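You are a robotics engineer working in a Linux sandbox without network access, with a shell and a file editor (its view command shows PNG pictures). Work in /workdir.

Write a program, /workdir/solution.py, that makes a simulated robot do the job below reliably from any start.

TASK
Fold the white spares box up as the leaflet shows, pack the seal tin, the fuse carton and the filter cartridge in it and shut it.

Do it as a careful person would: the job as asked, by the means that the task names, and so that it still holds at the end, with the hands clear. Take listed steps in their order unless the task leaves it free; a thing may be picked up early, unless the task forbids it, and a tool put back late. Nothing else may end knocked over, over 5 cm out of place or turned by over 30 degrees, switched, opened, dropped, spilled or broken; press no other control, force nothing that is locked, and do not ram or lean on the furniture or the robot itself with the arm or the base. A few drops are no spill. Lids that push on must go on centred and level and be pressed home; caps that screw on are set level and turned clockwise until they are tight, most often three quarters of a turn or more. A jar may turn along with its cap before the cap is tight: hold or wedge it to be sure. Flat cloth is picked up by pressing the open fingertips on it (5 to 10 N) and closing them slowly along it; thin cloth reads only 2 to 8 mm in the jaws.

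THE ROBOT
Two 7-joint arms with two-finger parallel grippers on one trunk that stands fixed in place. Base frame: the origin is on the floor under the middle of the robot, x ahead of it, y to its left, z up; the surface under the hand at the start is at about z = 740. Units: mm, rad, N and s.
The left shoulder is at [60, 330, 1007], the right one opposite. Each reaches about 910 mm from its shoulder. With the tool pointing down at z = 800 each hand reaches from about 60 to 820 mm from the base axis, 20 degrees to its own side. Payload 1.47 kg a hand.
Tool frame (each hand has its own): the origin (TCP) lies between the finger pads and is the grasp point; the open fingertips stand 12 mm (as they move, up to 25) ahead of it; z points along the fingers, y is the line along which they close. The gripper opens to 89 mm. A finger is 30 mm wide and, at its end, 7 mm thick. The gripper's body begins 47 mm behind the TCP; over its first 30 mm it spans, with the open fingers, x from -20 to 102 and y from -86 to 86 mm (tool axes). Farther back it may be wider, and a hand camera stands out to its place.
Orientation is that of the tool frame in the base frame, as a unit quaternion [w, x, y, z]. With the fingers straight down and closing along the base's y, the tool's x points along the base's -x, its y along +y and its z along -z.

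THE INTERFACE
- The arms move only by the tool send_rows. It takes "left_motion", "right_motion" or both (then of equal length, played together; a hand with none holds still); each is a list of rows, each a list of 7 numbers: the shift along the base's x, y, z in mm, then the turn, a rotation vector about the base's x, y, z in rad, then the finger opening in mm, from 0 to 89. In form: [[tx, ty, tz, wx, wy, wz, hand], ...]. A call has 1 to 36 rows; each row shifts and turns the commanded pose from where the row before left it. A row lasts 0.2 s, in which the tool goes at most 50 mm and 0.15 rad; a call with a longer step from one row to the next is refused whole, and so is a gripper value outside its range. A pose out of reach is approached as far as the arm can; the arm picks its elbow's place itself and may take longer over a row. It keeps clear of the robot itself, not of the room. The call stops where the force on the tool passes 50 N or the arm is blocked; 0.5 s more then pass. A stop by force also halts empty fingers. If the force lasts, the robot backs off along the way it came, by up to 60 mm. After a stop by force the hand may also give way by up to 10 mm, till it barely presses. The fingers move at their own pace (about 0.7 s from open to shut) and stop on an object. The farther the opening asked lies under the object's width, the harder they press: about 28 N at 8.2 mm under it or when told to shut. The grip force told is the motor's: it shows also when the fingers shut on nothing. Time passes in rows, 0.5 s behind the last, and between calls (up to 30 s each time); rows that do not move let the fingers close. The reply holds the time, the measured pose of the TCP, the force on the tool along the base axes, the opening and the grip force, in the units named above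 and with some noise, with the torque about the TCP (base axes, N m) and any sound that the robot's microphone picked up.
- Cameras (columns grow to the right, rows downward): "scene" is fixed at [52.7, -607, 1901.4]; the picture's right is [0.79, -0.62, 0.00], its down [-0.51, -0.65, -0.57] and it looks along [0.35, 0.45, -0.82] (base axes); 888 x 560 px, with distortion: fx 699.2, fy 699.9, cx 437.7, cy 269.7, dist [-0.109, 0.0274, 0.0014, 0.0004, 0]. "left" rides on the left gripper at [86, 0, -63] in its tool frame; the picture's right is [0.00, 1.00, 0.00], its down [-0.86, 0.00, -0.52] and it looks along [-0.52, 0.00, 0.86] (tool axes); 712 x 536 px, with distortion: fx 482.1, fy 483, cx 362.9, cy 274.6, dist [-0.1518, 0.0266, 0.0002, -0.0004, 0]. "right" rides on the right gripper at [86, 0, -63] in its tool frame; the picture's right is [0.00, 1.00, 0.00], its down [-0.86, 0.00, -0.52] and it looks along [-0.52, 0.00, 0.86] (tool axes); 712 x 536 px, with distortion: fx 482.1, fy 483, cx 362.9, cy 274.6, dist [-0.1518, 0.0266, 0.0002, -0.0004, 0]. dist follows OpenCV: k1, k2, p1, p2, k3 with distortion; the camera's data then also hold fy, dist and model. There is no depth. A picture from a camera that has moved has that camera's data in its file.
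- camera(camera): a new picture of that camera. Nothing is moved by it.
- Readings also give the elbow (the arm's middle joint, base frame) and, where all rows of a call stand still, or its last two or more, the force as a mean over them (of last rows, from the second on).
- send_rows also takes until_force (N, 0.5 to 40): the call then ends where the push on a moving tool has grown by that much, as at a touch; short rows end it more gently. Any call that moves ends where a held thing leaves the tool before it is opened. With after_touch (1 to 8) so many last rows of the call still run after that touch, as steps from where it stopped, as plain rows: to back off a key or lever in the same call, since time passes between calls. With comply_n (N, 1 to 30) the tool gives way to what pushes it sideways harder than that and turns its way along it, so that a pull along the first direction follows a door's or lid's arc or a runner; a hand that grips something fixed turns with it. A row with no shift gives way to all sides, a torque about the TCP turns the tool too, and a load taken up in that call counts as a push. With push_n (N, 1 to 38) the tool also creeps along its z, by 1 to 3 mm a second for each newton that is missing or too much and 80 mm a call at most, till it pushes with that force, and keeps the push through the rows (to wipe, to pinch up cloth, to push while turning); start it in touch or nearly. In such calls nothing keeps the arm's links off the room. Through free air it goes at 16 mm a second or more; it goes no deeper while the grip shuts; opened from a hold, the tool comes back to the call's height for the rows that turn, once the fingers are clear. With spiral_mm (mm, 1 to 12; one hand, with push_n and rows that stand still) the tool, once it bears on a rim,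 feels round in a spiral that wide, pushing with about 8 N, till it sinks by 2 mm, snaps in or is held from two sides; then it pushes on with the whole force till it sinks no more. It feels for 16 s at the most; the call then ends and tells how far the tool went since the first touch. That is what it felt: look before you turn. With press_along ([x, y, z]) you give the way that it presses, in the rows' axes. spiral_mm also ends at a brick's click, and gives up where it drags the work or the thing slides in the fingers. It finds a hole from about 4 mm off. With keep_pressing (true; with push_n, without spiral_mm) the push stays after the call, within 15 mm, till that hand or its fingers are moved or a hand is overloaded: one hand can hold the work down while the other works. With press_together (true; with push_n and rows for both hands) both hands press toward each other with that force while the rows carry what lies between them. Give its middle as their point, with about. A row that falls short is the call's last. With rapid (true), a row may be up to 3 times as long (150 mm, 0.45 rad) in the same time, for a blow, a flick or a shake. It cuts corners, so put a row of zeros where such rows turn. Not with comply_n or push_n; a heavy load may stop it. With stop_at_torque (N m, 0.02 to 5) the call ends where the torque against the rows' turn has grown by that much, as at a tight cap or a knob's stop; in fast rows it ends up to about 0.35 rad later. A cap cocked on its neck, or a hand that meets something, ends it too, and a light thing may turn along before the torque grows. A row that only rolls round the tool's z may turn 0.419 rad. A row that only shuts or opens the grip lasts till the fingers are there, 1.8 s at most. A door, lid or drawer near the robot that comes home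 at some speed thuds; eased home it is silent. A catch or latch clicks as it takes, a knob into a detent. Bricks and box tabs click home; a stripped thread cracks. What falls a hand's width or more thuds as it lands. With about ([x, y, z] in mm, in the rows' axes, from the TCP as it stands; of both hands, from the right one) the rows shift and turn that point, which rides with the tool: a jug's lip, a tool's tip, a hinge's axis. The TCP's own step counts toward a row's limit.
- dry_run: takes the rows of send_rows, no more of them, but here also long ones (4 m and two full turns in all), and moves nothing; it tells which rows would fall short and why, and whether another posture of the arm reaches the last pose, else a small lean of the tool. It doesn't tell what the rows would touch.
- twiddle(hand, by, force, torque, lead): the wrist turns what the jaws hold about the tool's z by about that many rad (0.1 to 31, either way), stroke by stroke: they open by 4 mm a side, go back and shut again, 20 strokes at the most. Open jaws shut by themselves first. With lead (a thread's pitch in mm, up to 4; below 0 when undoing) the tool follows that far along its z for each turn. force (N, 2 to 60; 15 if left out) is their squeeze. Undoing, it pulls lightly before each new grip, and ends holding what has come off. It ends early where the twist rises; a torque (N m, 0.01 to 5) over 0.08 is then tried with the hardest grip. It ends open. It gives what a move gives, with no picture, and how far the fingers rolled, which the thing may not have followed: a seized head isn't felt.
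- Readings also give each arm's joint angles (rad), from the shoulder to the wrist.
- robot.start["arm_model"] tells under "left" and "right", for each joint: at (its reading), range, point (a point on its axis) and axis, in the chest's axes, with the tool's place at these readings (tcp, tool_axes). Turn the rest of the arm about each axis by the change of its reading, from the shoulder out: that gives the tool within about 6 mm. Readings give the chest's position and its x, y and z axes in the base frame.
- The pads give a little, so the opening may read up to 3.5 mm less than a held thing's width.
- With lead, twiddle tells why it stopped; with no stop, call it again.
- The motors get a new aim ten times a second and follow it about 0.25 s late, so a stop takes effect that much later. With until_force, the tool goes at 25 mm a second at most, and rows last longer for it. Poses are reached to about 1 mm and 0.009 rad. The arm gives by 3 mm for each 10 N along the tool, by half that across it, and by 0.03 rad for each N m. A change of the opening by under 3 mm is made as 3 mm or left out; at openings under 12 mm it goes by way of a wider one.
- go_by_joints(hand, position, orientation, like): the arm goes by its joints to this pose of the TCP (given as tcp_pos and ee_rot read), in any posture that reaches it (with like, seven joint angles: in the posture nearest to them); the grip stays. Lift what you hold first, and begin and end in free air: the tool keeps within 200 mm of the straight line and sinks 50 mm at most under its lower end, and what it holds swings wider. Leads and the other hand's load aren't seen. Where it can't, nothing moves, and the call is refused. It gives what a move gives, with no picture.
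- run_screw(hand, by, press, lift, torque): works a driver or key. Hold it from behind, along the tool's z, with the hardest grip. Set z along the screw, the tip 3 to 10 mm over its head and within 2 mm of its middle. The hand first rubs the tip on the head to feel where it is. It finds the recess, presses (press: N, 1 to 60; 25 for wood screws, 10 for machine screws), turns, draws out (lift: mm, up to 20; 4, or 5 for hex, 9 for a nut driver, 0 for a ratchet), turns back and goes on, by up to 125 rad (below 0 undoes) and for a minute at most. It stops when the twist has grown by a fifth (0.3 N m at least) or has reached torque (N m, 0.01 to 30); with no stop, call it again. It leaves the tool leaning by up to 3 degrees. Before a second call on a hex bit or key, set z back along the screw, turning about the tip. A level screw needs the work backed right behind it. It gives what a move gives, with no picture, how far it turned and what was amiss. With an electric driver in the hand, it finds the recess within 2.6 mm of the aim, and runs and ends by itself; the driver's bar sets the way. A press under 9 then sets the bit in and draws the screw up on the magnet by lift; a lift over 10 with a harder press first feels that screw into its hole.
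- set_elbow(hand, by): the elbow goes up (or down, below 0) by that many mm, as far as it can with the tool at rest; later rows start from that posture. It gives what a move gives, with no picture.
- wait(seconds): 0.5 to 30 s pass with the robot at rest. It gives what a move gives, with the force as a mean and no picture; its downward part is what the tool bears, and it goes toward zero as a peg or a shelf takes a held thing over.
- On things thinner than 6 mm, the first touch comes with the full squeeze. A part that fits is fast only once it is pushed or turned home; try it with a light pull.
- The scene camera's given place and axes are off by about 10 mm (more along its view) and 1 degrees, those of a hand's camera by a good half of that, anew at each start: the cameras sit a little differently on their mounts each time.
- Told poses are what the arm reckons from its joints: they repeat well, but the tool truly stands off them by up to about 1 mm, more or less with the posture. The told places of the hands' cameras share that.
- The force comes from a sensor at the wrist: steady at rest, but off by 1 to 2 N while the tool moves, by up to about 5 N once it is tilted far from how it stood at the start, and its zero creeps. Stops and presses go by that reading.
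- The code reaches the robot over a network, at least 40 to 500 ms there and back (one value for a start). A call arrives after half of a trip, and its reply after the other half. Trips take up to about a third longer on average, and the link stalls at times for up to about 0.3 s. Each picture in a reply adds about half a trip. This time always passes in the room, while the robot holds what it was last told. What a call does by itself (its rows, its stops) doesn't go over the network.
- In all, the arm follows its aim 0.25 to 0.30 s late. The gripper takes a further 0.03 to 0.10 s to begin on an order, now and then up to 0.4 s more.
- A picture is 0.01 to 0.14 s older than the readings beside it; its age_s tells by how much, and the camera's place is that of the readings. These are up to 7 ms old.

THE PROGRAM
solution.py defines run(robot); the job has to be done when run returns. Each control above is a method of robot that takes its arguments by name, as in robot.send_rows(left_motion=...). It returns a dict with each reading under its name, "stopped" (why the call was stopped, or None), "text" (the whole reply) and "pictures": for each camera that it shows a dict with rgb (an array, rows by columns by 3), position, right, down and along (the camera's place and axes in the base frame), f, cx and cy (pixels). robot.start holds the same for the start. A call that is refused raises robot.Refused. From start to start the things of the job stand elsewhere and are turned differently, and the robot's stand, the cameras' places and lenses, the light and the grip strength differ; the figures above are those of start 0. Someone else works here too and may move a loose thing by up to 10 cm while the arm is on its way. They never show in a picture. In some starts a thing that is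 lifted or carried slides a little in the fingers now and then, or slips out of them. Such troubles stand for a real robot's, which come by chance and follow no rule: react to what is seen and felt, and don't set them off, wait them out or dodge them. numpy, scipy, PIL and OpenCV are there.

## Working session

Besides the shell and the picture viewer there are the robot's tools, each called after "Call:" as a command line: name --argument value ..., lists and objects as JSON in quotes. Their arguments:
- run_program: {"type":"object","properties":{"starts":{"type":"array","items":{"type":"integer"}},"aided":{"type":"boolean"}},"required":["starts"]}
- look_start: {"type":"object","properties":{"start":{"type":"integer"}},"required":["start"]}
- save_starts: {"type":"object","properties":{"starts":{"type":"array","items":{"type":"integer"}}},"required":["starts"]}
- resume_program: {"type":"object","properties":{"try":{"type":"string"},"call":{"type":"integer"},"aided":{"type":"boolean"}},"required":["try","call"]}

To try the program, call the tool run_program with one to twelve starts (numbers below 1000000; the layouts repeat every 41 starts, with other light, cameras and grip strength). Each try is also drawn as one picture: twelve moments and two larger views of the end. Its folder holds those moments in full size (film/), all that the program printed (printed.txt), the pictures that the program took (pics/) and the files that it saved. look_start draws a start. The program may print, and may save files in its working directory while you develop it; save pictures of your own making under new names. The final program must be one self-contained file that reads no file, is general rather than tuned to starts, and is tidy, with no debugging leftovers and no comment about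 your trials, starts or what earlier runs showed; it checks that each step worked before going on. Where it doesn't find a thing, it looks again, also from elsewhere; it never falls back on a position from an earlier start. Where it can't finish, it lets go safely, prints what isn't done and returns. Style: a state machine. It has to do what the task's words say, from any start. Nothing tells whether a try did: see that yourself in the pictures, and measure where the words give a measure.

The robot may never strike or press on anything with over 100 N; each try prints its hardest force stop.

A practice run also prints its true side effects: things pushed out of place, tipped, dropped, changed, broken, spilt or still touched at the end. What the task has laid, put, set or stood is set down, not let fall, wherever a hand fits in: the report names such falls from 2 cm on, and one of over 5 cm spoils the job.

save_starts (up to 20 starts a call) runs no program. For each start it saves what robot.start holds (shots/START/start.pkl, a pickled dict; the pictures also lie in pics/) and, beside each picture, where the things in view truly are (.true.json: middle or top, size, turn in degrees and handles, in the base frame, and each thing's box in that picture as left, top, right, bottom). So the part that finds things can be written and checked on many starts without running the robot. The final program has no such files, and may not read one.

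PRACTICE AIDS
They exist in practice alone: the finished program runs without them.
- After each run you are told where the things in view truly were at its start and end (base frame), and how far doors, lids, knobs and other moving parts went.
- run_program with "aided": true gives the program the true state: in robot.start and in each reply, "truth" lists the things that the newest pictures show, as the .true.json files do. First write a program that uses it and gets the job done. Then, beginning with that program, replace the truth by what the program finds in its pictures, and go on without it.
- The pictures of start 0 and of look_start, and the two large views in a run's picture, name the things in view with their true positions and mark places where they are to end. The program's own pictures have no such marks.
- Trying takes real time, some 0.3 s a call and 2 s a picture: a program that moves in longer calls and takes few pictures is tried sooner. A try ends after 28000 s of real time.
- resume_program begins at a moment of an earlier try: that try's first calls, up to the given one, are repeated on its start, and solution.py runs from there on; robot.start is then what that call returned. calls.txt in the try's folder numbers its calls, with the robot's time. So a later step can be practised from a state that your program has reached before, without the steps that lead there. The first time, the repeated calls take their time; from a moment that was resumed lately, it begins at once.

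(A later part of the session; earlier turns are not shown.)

Call:
run_program --starts '[2051,2052,2067,2072,2073,2075,2079,2080,2081]'

```text
start 2051: the program ran to its end; ended at 670 s after 324 calls; force stops 0; side effects: none; picture: runs/126_start2051/film.png
truly, at the start (base frame, mm): white spares box middle [456.0, 159.0, 741.0], turned -104.0 degrees; seal tin middle [355.0, -111.0, 750.0], turned -165.0 degrees; white spares box inside top [457.0, 158.0, 743.0], turned -104.0 degrees; fuse carton middle [629.0, -131.0, 750.0], turned 78.0 degrees; filter cartridge middle [553.0, -98.0, 750.0], turned -35.0 degrees; white spares box left side middle [482.0, 262.0, 741.0], turned to -0.0 degrees (shut 90.0, open 0.0); white spares box left back ear middle [571.0, 240.0, 741.0], turned to 0.0 degrees (shut 90.0, open 0.0); white spares box left front ear middle [392.0, 285.0, 741.0], turned to -0.0 degrees (shut 90.0, open 0.0); white spares box back wall middle [545.0, 136.0, 741.0], turned to -0.0 degrees (shut 90.0, open 0.0); white spares box front wall middle [366.0, 181.0, 741.0], turned to -0.0 degrees (shut 90.0, open 0.0); white spares box wall top middle [338.0, 188.0, 741.0], turned to -0.0 degrees (shut 90.0, open 0.0); white spares box left lid wing middle [656.0, 207.0, 741.0], turned to 0.0 degrees (shut 90.0, open 0.0); white spares box inner wall middle [310.0, 195.0, 741.0], turned to -0.0 degrees (shut 90.0, open 0.0); white spares box right side middle [429.0, 55.0, 741.0], turned to -0.0 degrees (shut 90.0, open 0.0); white spares box lid middle [629.0, 115.0, 741.0], turned to -0.0 degrees (shut 90.0, open 0.0); white spares box right back ear middle [518.0, 32.0, 741.0], turned to 0.0 degrees (shut 90.0, open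 0.0)
truly, at the end (base frame, mm): white spares box middle [464.0, 22.0, 741.0], turned 1.0 degrees; grease tub middle [282.0, -470.0, 764.0], turned -90.0 degrees; care caddy middle [462.0, -595.0, 750.0], turned -90.0 degrees; oil bottle middle [282.0, -618.0, 785.0], turned -90.0 degrees
truly, parts that move: white spares box left side turns from 90 (shut) to 0 (open) degrees: -0 at the start, -0 to 145.4 on the way, 89.7 at the end; white spares box left back ear turns from 90 (shut) to 0 (open) degrees: 0 at the start, -22.8 to 160.7 on the way, 89.4 at the end; white spares box left front ear turns from 90 (shut) to 0 (open) degrees: -0 at the start, -22.9 to 153.8 on the way, 89.6 at the end; white spares box back wall turns from 90 (shut) to 0 (open) degrees: -0 at the start, -0.6 to 90.5 on the way, 87.5 at the end; white spares box front wall turns from 90 (shut) to 0 (open) degrees: -0 at the start, -0.1 to 90.5 on the way, 89.4 at the end; white spares box wall top turns from 90 (shut) to 0 (open) degrees: -0 at the start, -0 to 97.7 on the way, 89.5 at the end; white spares box left lid wing turns from 90 (shut) to 0 (open) degrees: 0 at the start, 0 to 172 on the way, 97.2 at the end; white spares box inner wall turns from 90 (shut) to 0 (open) degrees: -0 at the start, -0 to 110.1 on the way, 89.7 at the end
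Trouble in inspect_lid: it found no way there; nothing moved
The box is folded, packed and shut.

start 2052: the program ran to its end; ended at 641 s after 342 calls; force stops 0; side effects: none; picture: runs/126_start2052/film.png
truly, at the start (base frame, mm): white spares box middle [550.0, 147.0, 741.0], turned -99.0 degrees; seal tin middle [473.0, -130.0, 750.0], turned -126.0 degrees; white spares box inside top [551.0, 147.0, 743.0], turned -99.0 degrees; fuse carton middle [432.0, -51.0, 750.0], turned -22.0 degrees; filter cartridge middle [560.0, -172.0, 750.0], turned -38.0 degrees; white spares box wall top middle [430.0, 165.0, 741.0], turned to -0.0 degrees (shut 90.0, open 0.0); white spares box inner wall middle [402.0, 170.0, 741.0], turned to -0.0 degrees (shut 90.0, open 0.0); white spares box front wall middle [459.0, 161.0, 741.0], turned to -0.0 degrees (shut 90.0, open 0.0); white spares box left front ear middle [475.0, 267.0, 741.0], turned to -0.0 degrees (shut 90.0, open 0.0); white spares box right front ear middle [442.0, 55.0, 741.0], turned to -0.0 degrees (shut 90.0, open 0.0); white spares box left side middle [566.0, 253.0, 741.0], turned to -0.0 degrees (shut 90.0, open 0.0); box leaflet middle [770.0, -223.0, 873.0], turned -87.0 degrees; white spares box right side middle [534.0, 41.0, 741.0], turned to -0.0 degrees (shut 90.0, open 0.0); worn seal middle [422.0, 388.0, 745.0], turned 90.0 degrees; white spares box back wall middle [641.0, 133.0, 741.0], turned to -0.0 degrees (shut 90.0, open 0.0); worn seal middle [512.0, 388.0, 745.0], turned 90.0 degrees
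truly, at the end (base frame, mm): white spares box middle [471.0, 23.0, 741.0], turned -1.0 degrees; knurled piston nut middle [492.0, 513.0, 872.0], turned -90.0 degrees; follower plate middle [492.0, 513.0, 858.0], turned 90.0 degrees; new seal middle [492.0, 513.0, 847.0], turned 90.0 degrees; guide ring middle [492.0, 513.0, 834.0], turned 90.0 degrees; new seal middle [492.0, 513.0, 820.0], turned 90.0 degrees; worn seal middle [422.0, 388.0, 745.0], turned 90.0 degrees; grease tub middle [232.0, -520.0, 764.0], turned -90.0 degrees; worn seal middle [512.0, 388.0, 745.0], turned 90.0 degrees; care caddy middle [412.0, -645.0, 750.0], turned -90.0 degrees; oil bottle middle [232.0, -668.0, 785.0], turned -90.0 degrees; scrap tray middle [492.0, 653.0, 754.0], turned -90.0 degrees
truly, parts that move: white spares box wall top turns from 90 (shut) to 0 (open) degrees: -0 at the start, -0 to 97.8 on the way, 91.5 at the end; white spares box inner wall turns from 90 (shut) to 0 (open) degrees: -0 at the start, -0 to 110 on the way, 87.7 at the end; white spares box front wall turns from 90 (shut) to 0 (open) degrees: -0 at the start, -0.1 to 90.5 on the way, 89.4 at the end; white spares box left front ear turns from 90 (shut) to 0 (open) degrees: -0 at the start, -24.4 to 153.8 on the way, 89.6 at the end; white spares box right front ear turns from 90 (shut) to 0 (open) degrees: -0 at the start, -24.6 to 155.7 on the way, 89.6 at the end; white spares box left side turns from 90 (shut) to 0 (open) degrees: -0 at the start, -0 to 146 on the way, 89.4 at the end; white spares box right side turns from 90 (shut) to 0 (open) degrees: -0 at the start, -0.1 to 146.1 on the way, 89.4 at the end; white spares box back wall turns from 90 (shut) to 0 (open) degrees: -0 at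 the start, -0.2 to 90.5 on the way, 87.5 at the end
The box is folded, packed and shut.

start 2067: the program ran to its end; ended at 721 s after 369 calls; force stops 0; side effects: none; picture: runs/126_start2067/film.png
truly, at the start (base frame, mm): white spares box middle [484.0, 144.0, 741.0], turned -72.0 degrees; seal tin middle [492.0, -67.0, 750.0], turned 102.0 degrees; white spares box inside top [485.0, 145.0, 743.0], turned -72.0 degrees; fuse carton middle [338.0, -28.0, 750.0], turned -45.0 degrees; filter cartridge middle [581.0, -60.0, 750.0], turned 153.0 degrees; white spares box left side middle [451.0, 246.0, 741.0], turned to -0.0 degrees (shut 90.0, open 0.0); white spares box left front ear middle [363.0, 218.0, 741.0], turned to -0.0 degrees (shut 90.0, open 0.0); white spares box left back ear middle [539.0, 274.0, 741.0], turned to 0.0 degrees (shut 90.0, open 0.0); white spares box front wall middle [396.0, 116.0, 741.0], turned to -0.0 degrees (shut 90.0, open 0.0); white spares box back wall middle [572.0, 172.0, 741.0], turned to -0.0 degrees (shut 90.0, open 0.0); white spares box wall top middle [368.0, 108.0, 741.0], turned to -0.0 degrees (shut 90.0, open 0.0); white spares box inner wall middle [341.0, 99.0, 741.0], turned to -0.0 degrees (shut 90.0, open 0.0); white spares box right side middle [516.0, 42.0, 741.0], turned to -0.0 degrees (shut 90.0, open 0.0); worn seal middle [422.0, 388.0, 745.0], turned 90.0 degrees; worn seal middle [512.0, 388.0, 745.0], turned 90.0 degrees; white spares box left lid wing middle [629.0, 291.0, 741.0], turned to 0.0 degrees (shut 90.0, open 0.0)
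truly, at the end (base frame, mm): white spares box middle [470.0, 20.0, 741.0], turned 0.0 degrees; knurled piston nut middle [492.0, 513.0, 872.0], turned -90.0 degrees; grease tub middle [232.0, -520.0, 764.0], turned -90.0 degrees; worn seal middle [512.0, 388.0, 745.0], turned 90.0 degrees; care caddy middle [412.0, -645.0, 750.0], turned -90.0 degrees; oil bottle middle [232.0, -668.0, 785.0], turned -90.0 degrees; scrap tray middle [492.0, 653.0, 754.0], turned -90.0 degrees
truly, parts that move: white spares box left side turns from 90 (shut) to 0 (open) degrees: -0 at the start, -0 to 146.6 on the way, 89.2 at the end; white spares box left front ear turns from 90 (shut) to 0 (open) degrees: -0 at the start, -26.3 to 153.2 on the way, 89.6 at the end; white spares box left back ear turns from 90 (shut) to 0 (open) degrees: 0 at the start, -26.2 to 163.3 on the way, 89.4 at the end; white spares box front wall turns from 90 (shut) to 0 (open) degrees: -0 at the start, -0.1 to 90.6 on the way, 89.5 at the end; white spares box back wall turns from 90 (shut) to 0 (open) degrees: -0 at the start, -0.7 to 90.5 on the way, 87.5 at the end; white spares box wall top turns from 90 (shut) to 0 (open) degrees: -0 at the start, -0 to 88.6 on the way, 85.4 at the end; white spares box inner wall turns from 90 (shut) to 0 (open) degrees: -0 at the start, -0 to 124 on the way, 94.6 at the end; white spares box right side turns from 90 (shut) to 0 (open) degrees: -0 at the start, -0 to 145.8 on the way, 89.5 at the end
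The box is folded, packed and shut.

start 2072: the program ran to its end; ended at 781 s after 385 calls; force stops 0; side effects: none; picture: runs/126_start2072/film.png
truly, at the start (base frame, mm): white spares box middle [522.0, 235.0, 741.0], turned -76.0 degrees; seal tin middle [445.0, 22.0, 750.0], turned 89.0 degrees; white spares box inside top [523.0, 235.0, 743.0], turned -76.0 degrees; fuse carton middle [370.0, 33.0, 750.0], turned -85.0 degrees; filter cartridge middle [557.0, 28.0, 750.0], turned -153.0 degrees; knurled piston nut middle [542.0, 613.0, 872.0], turned -90.0 degrees; follower plate middle [542.0, 613.0, 858.0], turned 90.0 degrees; new seal middle [542.0, 613.0, 847.0], turned 90.0 degrees; guide ring middle [542.0, 613.0, 834.0], turned 90.0 degrees; white spares box left side middle [495.0, 339.0, 741.0], turned to -0.0 degrees (shut 90.0, open 0.0); new seal middle [542.0, 613.0, 820.0], turned 90.0 degrees; worn seal middle [472.0, 488.0, 745.0], turned 90.0 degrees; white spares box left front ear middle [406.0, 316.0, 741.0], turned to -0.0 degrees (shut 90.0, open 0.0); white spares box left back ear middle [585.0, 361.0, 741.0], turned to 0.0 degrees (shut 90.0, open 0.0); worn seal middle [562.0, 488.0, 745.0], turned 90.0 degrees; white spares box right front ear middle [458.0, 109.0, 741.0], turned to -0.0 degrees (shut 90.0, open 0.0)
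truly, at the end (base frame, mm): white spares box middle [468.0, 22.0, 741.0], turned 0.0 degrees; knurled piston nut middle [542.0, 613.0, 872.0], turned -90.0 degrees; grease tub middle [282.0, -420.0, 764.0], turned -90.0 degrees; follower plate middle [542.0, 613.0, 858.0], turned 90.0 degrees; new seal middle [542.0, 613.0, 847.0], turned 90.0 degrees; guide ring middle [542.0, 613.0, 834.0], turned 90.0 degrees; oil bottle middle [282.0, -568.0, 785.0], turned -90.0 degrees; care caddy middle [462.0, -545.0, 750.0], turned -90.0 degrees; worn seal middle [472.0, 488.0, 745.0], turned 90.0 degrees; new seal middle [542.0, 613.0, 820.0], turned 90.0 degrees; worn seal middle [562.0, 488.0, 745.0], turned 90.0 degrees; purple nozzle brush middle [282.0, -675.0, 793.0], turned -90.0 degrees
truly, parts that move: white spares box left side turns from 90 (shut) to 0 (open) degrees: -0 at the start, -0 to 146.7 on the way, 89.4 at the end; white spares box left front ear turns from 90 (shut) to 0 (open) degrees: -0 at the start, -26.3 to 154.5 on the way, 89.6 at the end; white spares box left back ear turns from 90 (shut) to 0 (open) degrees: 0 at the start, -26.3 to 163.3 on the way, 89.4 at the end; white spares box right front ear turns from 90 (shut) to 0 (open) degrees: -0 at the start, -24.4 to 155.3 on the way, 89.6 at the end; white spares box wall top turns from 90 (shut) to 0 (open) degrees: -0 at the start, -0 to 97.6 on the way, 90.8 at the end; white spares box front wall turns from 90 (shut) to 0 (open) degrees: -0 at the start, -0.1 to 90.5 on the way, 89.4 at the end; white spares box inner wall turns from 90 (shut) to 0 (open) degrees: -0 at the start, -0 to 110.2 on the way, 88.4 at the end; white spares box right side turns from 90 (shut) to 0 (open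) degrees: -0 at the start, -0.1 to 146 on the way, 90 at the end
The box is folded, packed and shut.

start 2073: the program ran to its end; ended at 672 s after 358 calls; force stops 0; side effects: none; picture: runs/126_start2073/film.png
truly, at the start (base frame, mm): white spares box middle [530.0, 202.0, 741.0], turned -86.0 degrees; seal tin middle [353.0, -115.0, 750.0], turned 120.0 degrees; white spares box inside top [532.0, 202.0, 743.0], turned -86.0 degrees; fuse carton middle [374.0, -40.0, 750.0], turned 7.0 degrees; filter cartridge middle [515.0, -2.0, 750.0], turned 157.0 degrees; white spares box wall top middle [410.0, 193.0, 741.0], turned to -0.0 degrees (shut 90.0, open 0.0); white spares box front wall middle [438.0, 195.0, 741.0], turned to -0.0 degrees (shut 90.0, open 0.0); white spares box inner wall middle [381.0, 191.0, 741.0], turned to -0.0 degrees (shut 90.0, open 0.0); white spares box left front ear middle [431.0, 302.0, 741.0], turned to -0.0 degrees (shut 90.0, open 0.0); white spares box right front ear middle [446.0, 88.0, 741.0], turned to -0.0 degrees (shut 90.0, open 0.0); white spares box left side middle [523.0, 308.0, 741.0], turned to -0.0 degrees (shut 90.0, open 0.0); white spares box right side middle [538.0, 95.0, 741.0], turned to -0.0 degrees (shut 90.0, open 0.0); white spares box back wall middle [623.0, 208.0, 741.0], turned to -0.0 degrees (shut 90.0, open 0.0); white spares box left back ear middle [615.0, 315.0, 741.0], turned to 0.0 degrees (shut 90.0, open 0.0); worn seal middle [472.0, 438.0, 745.0], turned 90.0 degrees; white spares box right back ear middle [629.0, 101.0, 741.0], turned to 0.0 degrees (shut 90.0, open 0.0)
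truly, at the end (base frame, mm): white spares box middle [458.0, 33.0, 741.0], turned 0.0 degrees; grease tub middle [282.0, -470.0, 764.0], turned -90.0 degrees; care caddy middle [462.0, -595.0, 750.0], turned -90.0 degrees; oil bottle middle [282.0, -618.0, 785.0], turned -90.0 degrees
truly, parts that move: white spares box wall top turns from 90 (shut) to 0 (open) degrees: -0 at the start, -0 to 98 on the way, 89.2 at the end; white spares box front wall turns from 90 (shut) to 0 (open) degrees: -0 at the start, -0.1 to 90.5 on the way, 89.4 at the end; white spares box inner wall turns from 90 (shut) to 0 (open) degrees: -0 at the start, -0.1 to 109.9 on the way, 90.1 at the end; white spares box left front ear turns from 90 (shut) to 0 (open) degrees: -0 at the start, -25.5 to 153.9 on the way, 89.6 at the end; white spares box right front ear turns from 90 (shut) to 0 (open) degrees: -0 at the start, -24.4 to 154.4 on the way, 89.6 at the end; white spares box left side turns from 90 (shut) to 0 (open) degrees: -0 at the start, -0 to 146.3 on the way, 91.1 at the end; white spares box right side turns from 90 (shut) to 0 (open) degrees: -0 at the start, -0.1 to 146 on the way, 89.7 at the end; white spares box back wall turns from 90 (shut) to 0 (open) degrees: -0 at the start, -0.6 to 90.5 on the way, 87.5 at the end
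The box is folded, packed and shut.

start 2075: the program ran to its end; ended at 718 s after 357 calls; force stops 0; side effects: none; picture: runs/126_start2075/film.png
truly, at the start (base frame, mm): white spares box middle [493.0, 204.0, 741.0], turned -87.0 degrees; seal tin middle [540.0, -88.0, 750.0], turned -86.0 degrees; white spares box inside top [495.0, 205.0, 743.0], turned -87.0 degrees; fuse carton middle [493.0, -12.0, 750.0], turned -80.0 degrees; filter cartridge middle [471.0, -177.0, 750.0], turned 157.0 degrees; white spares box left side middle [488.0, 311.0, 741.0], turned to -0.0 degrees (shut 90.0, open 0.0); white spares box left front ear middle [395.0, 306.0, 741.0], turned to -0.0 degrees (shut 90.0, open 0.0); white spares box front wall middle [401.0, 200.0, 741.0], turned to -0.0 degrees (shut 90.0, open 0.0); white spares box wall top middle [372.0, 198.0, 741.0], turned to -0.0 degrees (shut 90.0, open 0.0); white spares box left back ear middle [579.0, 316.0, 741.0], turned to 0.0 degrees (shut 90.0, open 0.0); white spares box inner wall middle [344.0, 197.0, 741.0], turned to -0.0 degrees (shut 90.0, open 0.0); worn seal middle [522.0, 438.0, 745.0], turned 90.0 degrees; white spares box back wall middle [585.0, 209.0, 741.0], turned to -0.0 degrees (shut 90.0, open 0.0); white spares box right side middle [499.0, 97.0, 741.0], turned to -0.0 degrees (shut 90.0, open 0.0); white spares box right front ear middle [407.0, 93.0, 741.0], turned to -0.0 degrees (shut 90.0, open 0.0); knurled piston nut middle [592.0, 563.0, 872.0], turned -90.0 degrees
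truly, at the end (base frame, mm): white spares box middle [506.0, 20.0, 741.0], turned 0.0 degrees; grease tub middle [332.0, -470.0, 764.0], turned -90.0 degrees; oil bottle middle [332.0, -618.0, 785.0], turned -90.0 degrees; worn seal middle [522.0, 438.0, 745.0], turned 90.0 degrees; care caddy middle [512.0, -595.0, 750.0], turned -90.0 degrees; worn seal middle [612.0, 438.0, 745.0], turned 90.0 degrees
truly, parts that move: white spares box left side turns from 90 (shut) to 0 (open) degrees: -0 at the start, -0 to 146.5 on the way, 89.4 at the end; white spares box left front ear turns from 90 (shut) to 0 (open) degrees: -0 at the start, -26.3 to 152.1 on the way, 89.6 at the end; white spares box front wall turns from 90 (shut) to 0 (open) degrees: -0 at the start, -0.1 to 90.5 on the way, 89.4 at the end; white spares box wall top turns from 90 (shut) to 0 (open) degrees: -0 at the start, -0 to 94.3 on the way, 90.9 at the end; white spares box left back ear turns from 90 (shut) to 0 (open) degrees: 0 at the start, -26.3 to 161.9 on the way, 89.4 at the end; white spares box inner wall turns from 90 (shut) to 0 (open) degrees: -0 at the start, -0 to 110.2 on the way, 88.4 at the end; white spares box back wall turns from 90 (shut) to 0 (open) degrees: -0 at the start, -0.4 to 90.5 on the way, 87.6 at the end; white spares box right side turns from 90 (shut) to 0 (open) degrees: -0 at the start, -0.1 to 145.1 on the way, 90 at the end
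Trouble in make_room: the fuse carton is not between the fingers
The box is folded, packed and shut.

start 2079: the program ran to its end; ended at 645 s after 345 calls; force stops 0; side effects: none; picture: runs/126_start2079/film.png
truly, at the start (base frame, mm): white spares box middle [490.0, 116.0, 741.0], turned -72.0 degrees; seal tin middle [606.0, -88.0, 750.0], turned -31.0 degrees; white spares box inside top [492.0, 116.0, 743.0], turned -72.0 degrees; fuse carton middle [472.0, -134.0, 750.0], turned -1.0 degrees; filter cartridge middle [528.0, -67.0, 750.0], turned 17.0 degrees; white spares box left side middle [457.0, 218.0, 741.0], turned to -0.0 degrees (shut 90.0, open 0.0); white spares box left front ear middle [369.0, 189.0, 741.0], turned to -0.0 degrees (shut 90.0, open 0.0); white spares box front wall middle [403.0, 87.0, 741.0], turned to -0.0 degrees (shut 90.0, open 0.0); white spares box wall top middle [375.0, 78.0, 741.0], turned to -0.0 degrees (shut 90.0, open 0.0); white spares box inner wall middle [348.0, 69.0, 741.0], turned to -0.0 degrees (shut 90.0, open 0.0); white spares box left back ear middle [544.0, 246.0, 741.0], turned to 0.0 degrees (shut 90.0, open 0.0); white spares box back wall middle [578.0, 145.0, 741.0], turned to -0.0 degrees (shut 90.0, open 0.0); white spares box right side middle [524.0, 14.0, 741.0], turned to -0.0 degrees (shut 90.0, open 0.0); white spares box right front ear middle [436.0, -15.0, 741.0], turned to -0.0 degrees (shut 90.0, open 0.0); white spares box right back ear middle [611.0, 43.0, 741.0], turned to 0.0 degrees (shut 90.0, open 0.0); white spares box left lid wing middle [634.0, 264.0, 741.0], turned to 0.0 degrees (shut 90.0, open 0.0)
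truly, at the end (base frame, mm): white spares box middle [467.0, 20.0, 741.0], turned 0.0 degrees; grease tub middle [282.0, -470.0, 764.0], turned -90.0 degrees; worn seal middle [472.0, 438.0, 745.0], turned 90.0 degrees; care caddy middle [462.0, -595.0, 750.0], turned -90.0 degrees; oil bottle middle [282.0, -618.0, 785.0], turned -90.0 degrees
truly, parts that move: white spares box left side turns from 90 (shut) to 0 (open) degrees: -0 at the start, -0 to 146.3 on the way, 89.2 at the end; white spares box left front ear turns from 90 (shut) to 0 (open) degrees: -0 at the start, -25.2 to 152.9 on the way, 89.6 at the end; white spares box front wall turns from 90 (shut) to 0 (open) degrees: -0 at the start, -0 to 90.6 on the way, 89.5 at the end; white spares box wall top turns from 90 (shut) to 0 (open) degrees: -0 at the start, -0.3 to 87.5 on the way, 83.7 at the end; white spares box inner wall turns from 90 (shut) to 0 (open) degrees: -0 at the start, -0.1 to 133.3 on the way, 95.6 at the end; white spares box left back ear turns from 90 (shut) to 0 (open) degrees: 0 at the start, -25.1 to 162.5 on the way, 89.5 at the end; white spares box back wall turns from 90 (shut) to 0 (open) degrees: -0 at the start, -0.6 to 90.5 on the way, 87.5 at the end; white spares box right side turns from 90 (shut) to 0 (open) degrees: -0 at the start, -0.1 to 144.6 on the way, 89.6 at the end
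The box is folded, packed and shut.

start 2080: the program ran to its end; ended at 724 s after 368 calls; force stops 0; side effects: none; picture: runs/126_start2080/film.png
truly, at the start (base frame, mm): white spares box middle [520.0, 252.0, 741.0], turned -78.0 degrees; seal tin middle [526.0, 49.0, 750.0], turned 0.0 degrees; white spares box inside top [522.0, 252.0, 743.0], turned -78.0 degrees; fuse carton middle [504.0, -85.0, 750.0], turned -42.0 degrees; filter cartridge middle [609.0, 82.0, 750.0], turned 123.0 degrees; white spares box front wall middle [430.0, 233.0, 741.0], turned to -0.0 degrees (shut 90.0, open 0.0); white spares box wall top middle [402.0, 228.0, 741.0], turned to -0.0 degrees (shut 90.0, open 0.0); white spares box left front ear middle [408.0, 338.0, 741.0], turned to -0.0 degrees (shut 90.0, open 0.0); white spares box inner wall middle [374.0, 222.0, 741.0], turned to -0.0 degrees (shut 90.0, open 0.0); white spares box left side middle [499.0, 357.0, 741.0], turned to -0.0 degrees (shut 90.0, open 0.0); white spares box right front ear middle [451.0, 128.0, 741.0], turned to -0.0 degrees (shut 90.0, open 0.0); white spares box right side middle [542.0, 147.0, 741.0], turned to -0.0 degrees (shut 90.0, open 0.0); white spares box back wall middle [611.0, 270.0, 741.0], turned to -0.0 degrees (shut 90.0, open 0.0); white spares box left back ear middle [589.0, 375.0, 741.0], turned to 0.0 degrees (shut 90.0, open 0.0); worn seal middle [472.0, 488.0, 745.0], turned 90.0 degrees; white spares box right back ear middle [632.0, 165.0, 741.0], turned to 0.0 degrees (shut 90.0, open 0.0)
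truly, at the end (base frame, mm): white spares box middle [467.0, 24.0, 741.0], turned 0.0 degrees; knurled piston nut middle [542.0, 613.0, 872.0], turned -90.0 degrees; grease tub middle [282.0, -420.0, 764.0], turned -90.0 degrees; follower plate middle [542.0, 612.0, 858.0], turned 90.0 degrees; new seal middle [542.0, 612.0, 847.0], turned 90.0 degrees; guide ring middle [542.0, 612.0, 834.0], turned 90.0 degrees; oil bottle middle [282.0, -568.0, 785.0], turned -90.0 degrees; care caddy middle [462.0, -545.0, 750.0], turned -90.0 degrees; new seal middle [542.0, 612.0, 820.0], turned 90.0 degrees; worn seal middle [562.0, 488.0, 745.0], turned 90.0 degrees; purple nozzle brush middle [282.0, -675.0, 793.0], turned -90.0 degrees
truly, parts that move: white spares box front wall turns from 90 (shut) to 0 (open) degrees: -0 at the start, -0.1 to 90.5 on the way, 89.4 at the end; white spares box wall top turns from 90 (shut) to 0 (open) degrees: -0 at the start, -0.2 to 97.1 on the way, 90.1 at the end; white spares box left front ear turns from 90 (shut) to 0 (open) degrees: -0 at the start, -26.7 to 154.3 on the way, 89.6 at the end; white spares box inner wall turns from 90 (shut) to 0 (open) degrees: -0 at the start, -0 to 110.1 on the way, 89.4 at the end; white spares box left side turns from 90 (shut) to 0 (open) degrees: -0 at the start, -0 to 146.8 on the way, 89.7 at the end; white spares box right front ear turns from 90 (shut) to 0 (open) degrees: -0 at the start, -23.6 to 154.7 on the way, 89.6 at the end; white spares box right side turns from 90 (shut) to 0 (open) degrees: -0 at the start, -0.1 to 145.7 on the way, 89.8 at the end; white spares box back wall turns from 90 (shut) to 0 (open) degrees: -0 at the start, -0.3 to 90.5 on the way, 87.5 at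 the end
The box is folded, packed and shut.

start 2081: the program ran to its end; ended at 689 s after 317 calls; force stops 0; side effects: none; picture: runs/126_start2081/film.png
truly, at the start (base frame, mm): white spares box middle [452.0, 103.0, 741.0], turned -84.0 degrees; seal tin middle [423.0, -122.0, 750.0], turned -16.0 degrees; white spares box inside top [454.0, 103.0, 743.0], turned -84.0 degrees; fuse carton middle [523.0, -110.0, 750.0], turned -29.0 degrees; filter cartridge middle [635.0, -94.0, 750.0], turned -84.0 degrees; white spares box left side middle [441.0, 209.0, 741.0], turned to -0.0 degrees (shut 90.0, open 0.0); white spares box left back ear middle [532.0, 219.0, 741.0], turned to 0.0 degrees (shut 90.0, open 0.0); white spares box left front ear middle [349.0, 200.0, 741.0], turned to -0.0 degrees (shut 90.0, open 0.0); white spares box back wall middle [544.0, 112.0, 741.0], turned to -0.0 degrees (shut 90.0, open 0.0); white spares box front wall middle [360.0, 93.0, 741.0], turned to -0.0 degrees (shut 90.0, open 0.0); white spares box left lid wing middle [623.0, 217.0, 741.0], turned to 0.0 degrees (shut 90.0, open 0.0); white spares box wall top middle [331.0, 90.0, 741.0], turned to -0.0 degrees (shut 90.0, open 0.0); white spares box lid middle [630.0, 121.0, 741.0], turned to -0.0 degrees (shut 90.0, open 0.0); white spares box inner wall middle [303.0, 87.0, 741.0], turned to -0.0 degrees (shut 90.0, open 0.0); white spares box right side middle [463.0, -4.0, 741.0], turned to -0.0 degrees (shut 90.0, open 0.0); white spares box right back ear middle [554.0, 6.0, 741.0], turned to 0.0 degrees (shut 90.0, open 0.0)
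truly, at the end (base frame, mm): white spares box middle [509.0, 20.0, 741.0], turned 0.0 degrees; grease tub middle [332.0, -470.0, 764.0], turned -90.0 degrees; knurled piston nut middle [592.0, 563.0, 872.0], turned -90.0 degrees; follower plate middle [592.0, 563.0, 858.0], turned 90.0 degrees; new seal middle [592.0, 563.0, 847.0], turned 90.0 degrees; guide ring middle [592.0, 563.0, 834.0], turned 90.0 degrees; new seal middle [592.0, 563.0, 820.0], turned 90.0 degrees; oil bottle middle [332.0, -618.0, 785.0], turned -90.0 degrees; worn seal middle [522.0, 438.0, 745.0], turned 90.0 degrees; care caddy middle [512.0, -595.0, 750.0], turned -90.0 degrees; worn seal middle [612.0, 438.0, 745.0], turned 90.0 degrees
truly, parts that move: white spares box left side turns from 90 (shut) to 0 (open) degrees: -0 at the start, -0 to 145.5 on the way, 90.1 at the end; white spares box left back ear turns from 90 (shut) to 0 (open) degrees: 0 at the start, -23.1 to 164.3 on the way, 89.5 at the end; white spares box left front ear turns from 90 (shut) to 0 (open) degrees: -0 at the start, -23.1 to 155.8 on the way, 89.6 at the end; white spares box back wall turns from 90 (shut) to 0 (open) degrees: -0 at the start, -0.3 to 90.5 on the way, 87.6 at the end; white spares box front wall turns from 90 (shut) to 0 (open) degrees: -0 at the start, -0.1 to 90.6 on the way, 89.4 at the end; white spares box left lid wing turns from 90 (shut) to 0 (open) degrees: 0 at the start, 0 to 172 on the way, 97 at the end; white spares box wall top turns from 90 (shut) to 0 (open) degrees: -0 at the start, -0 to 98.2 on the way, 89.4 at the end; white spares box lid turns from 90 (shut) to 0 (open) degrees: -0 at the start, -0.1 to 92.5 on the way, 92.5 at the end
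The box is folded, packed and shut.
```

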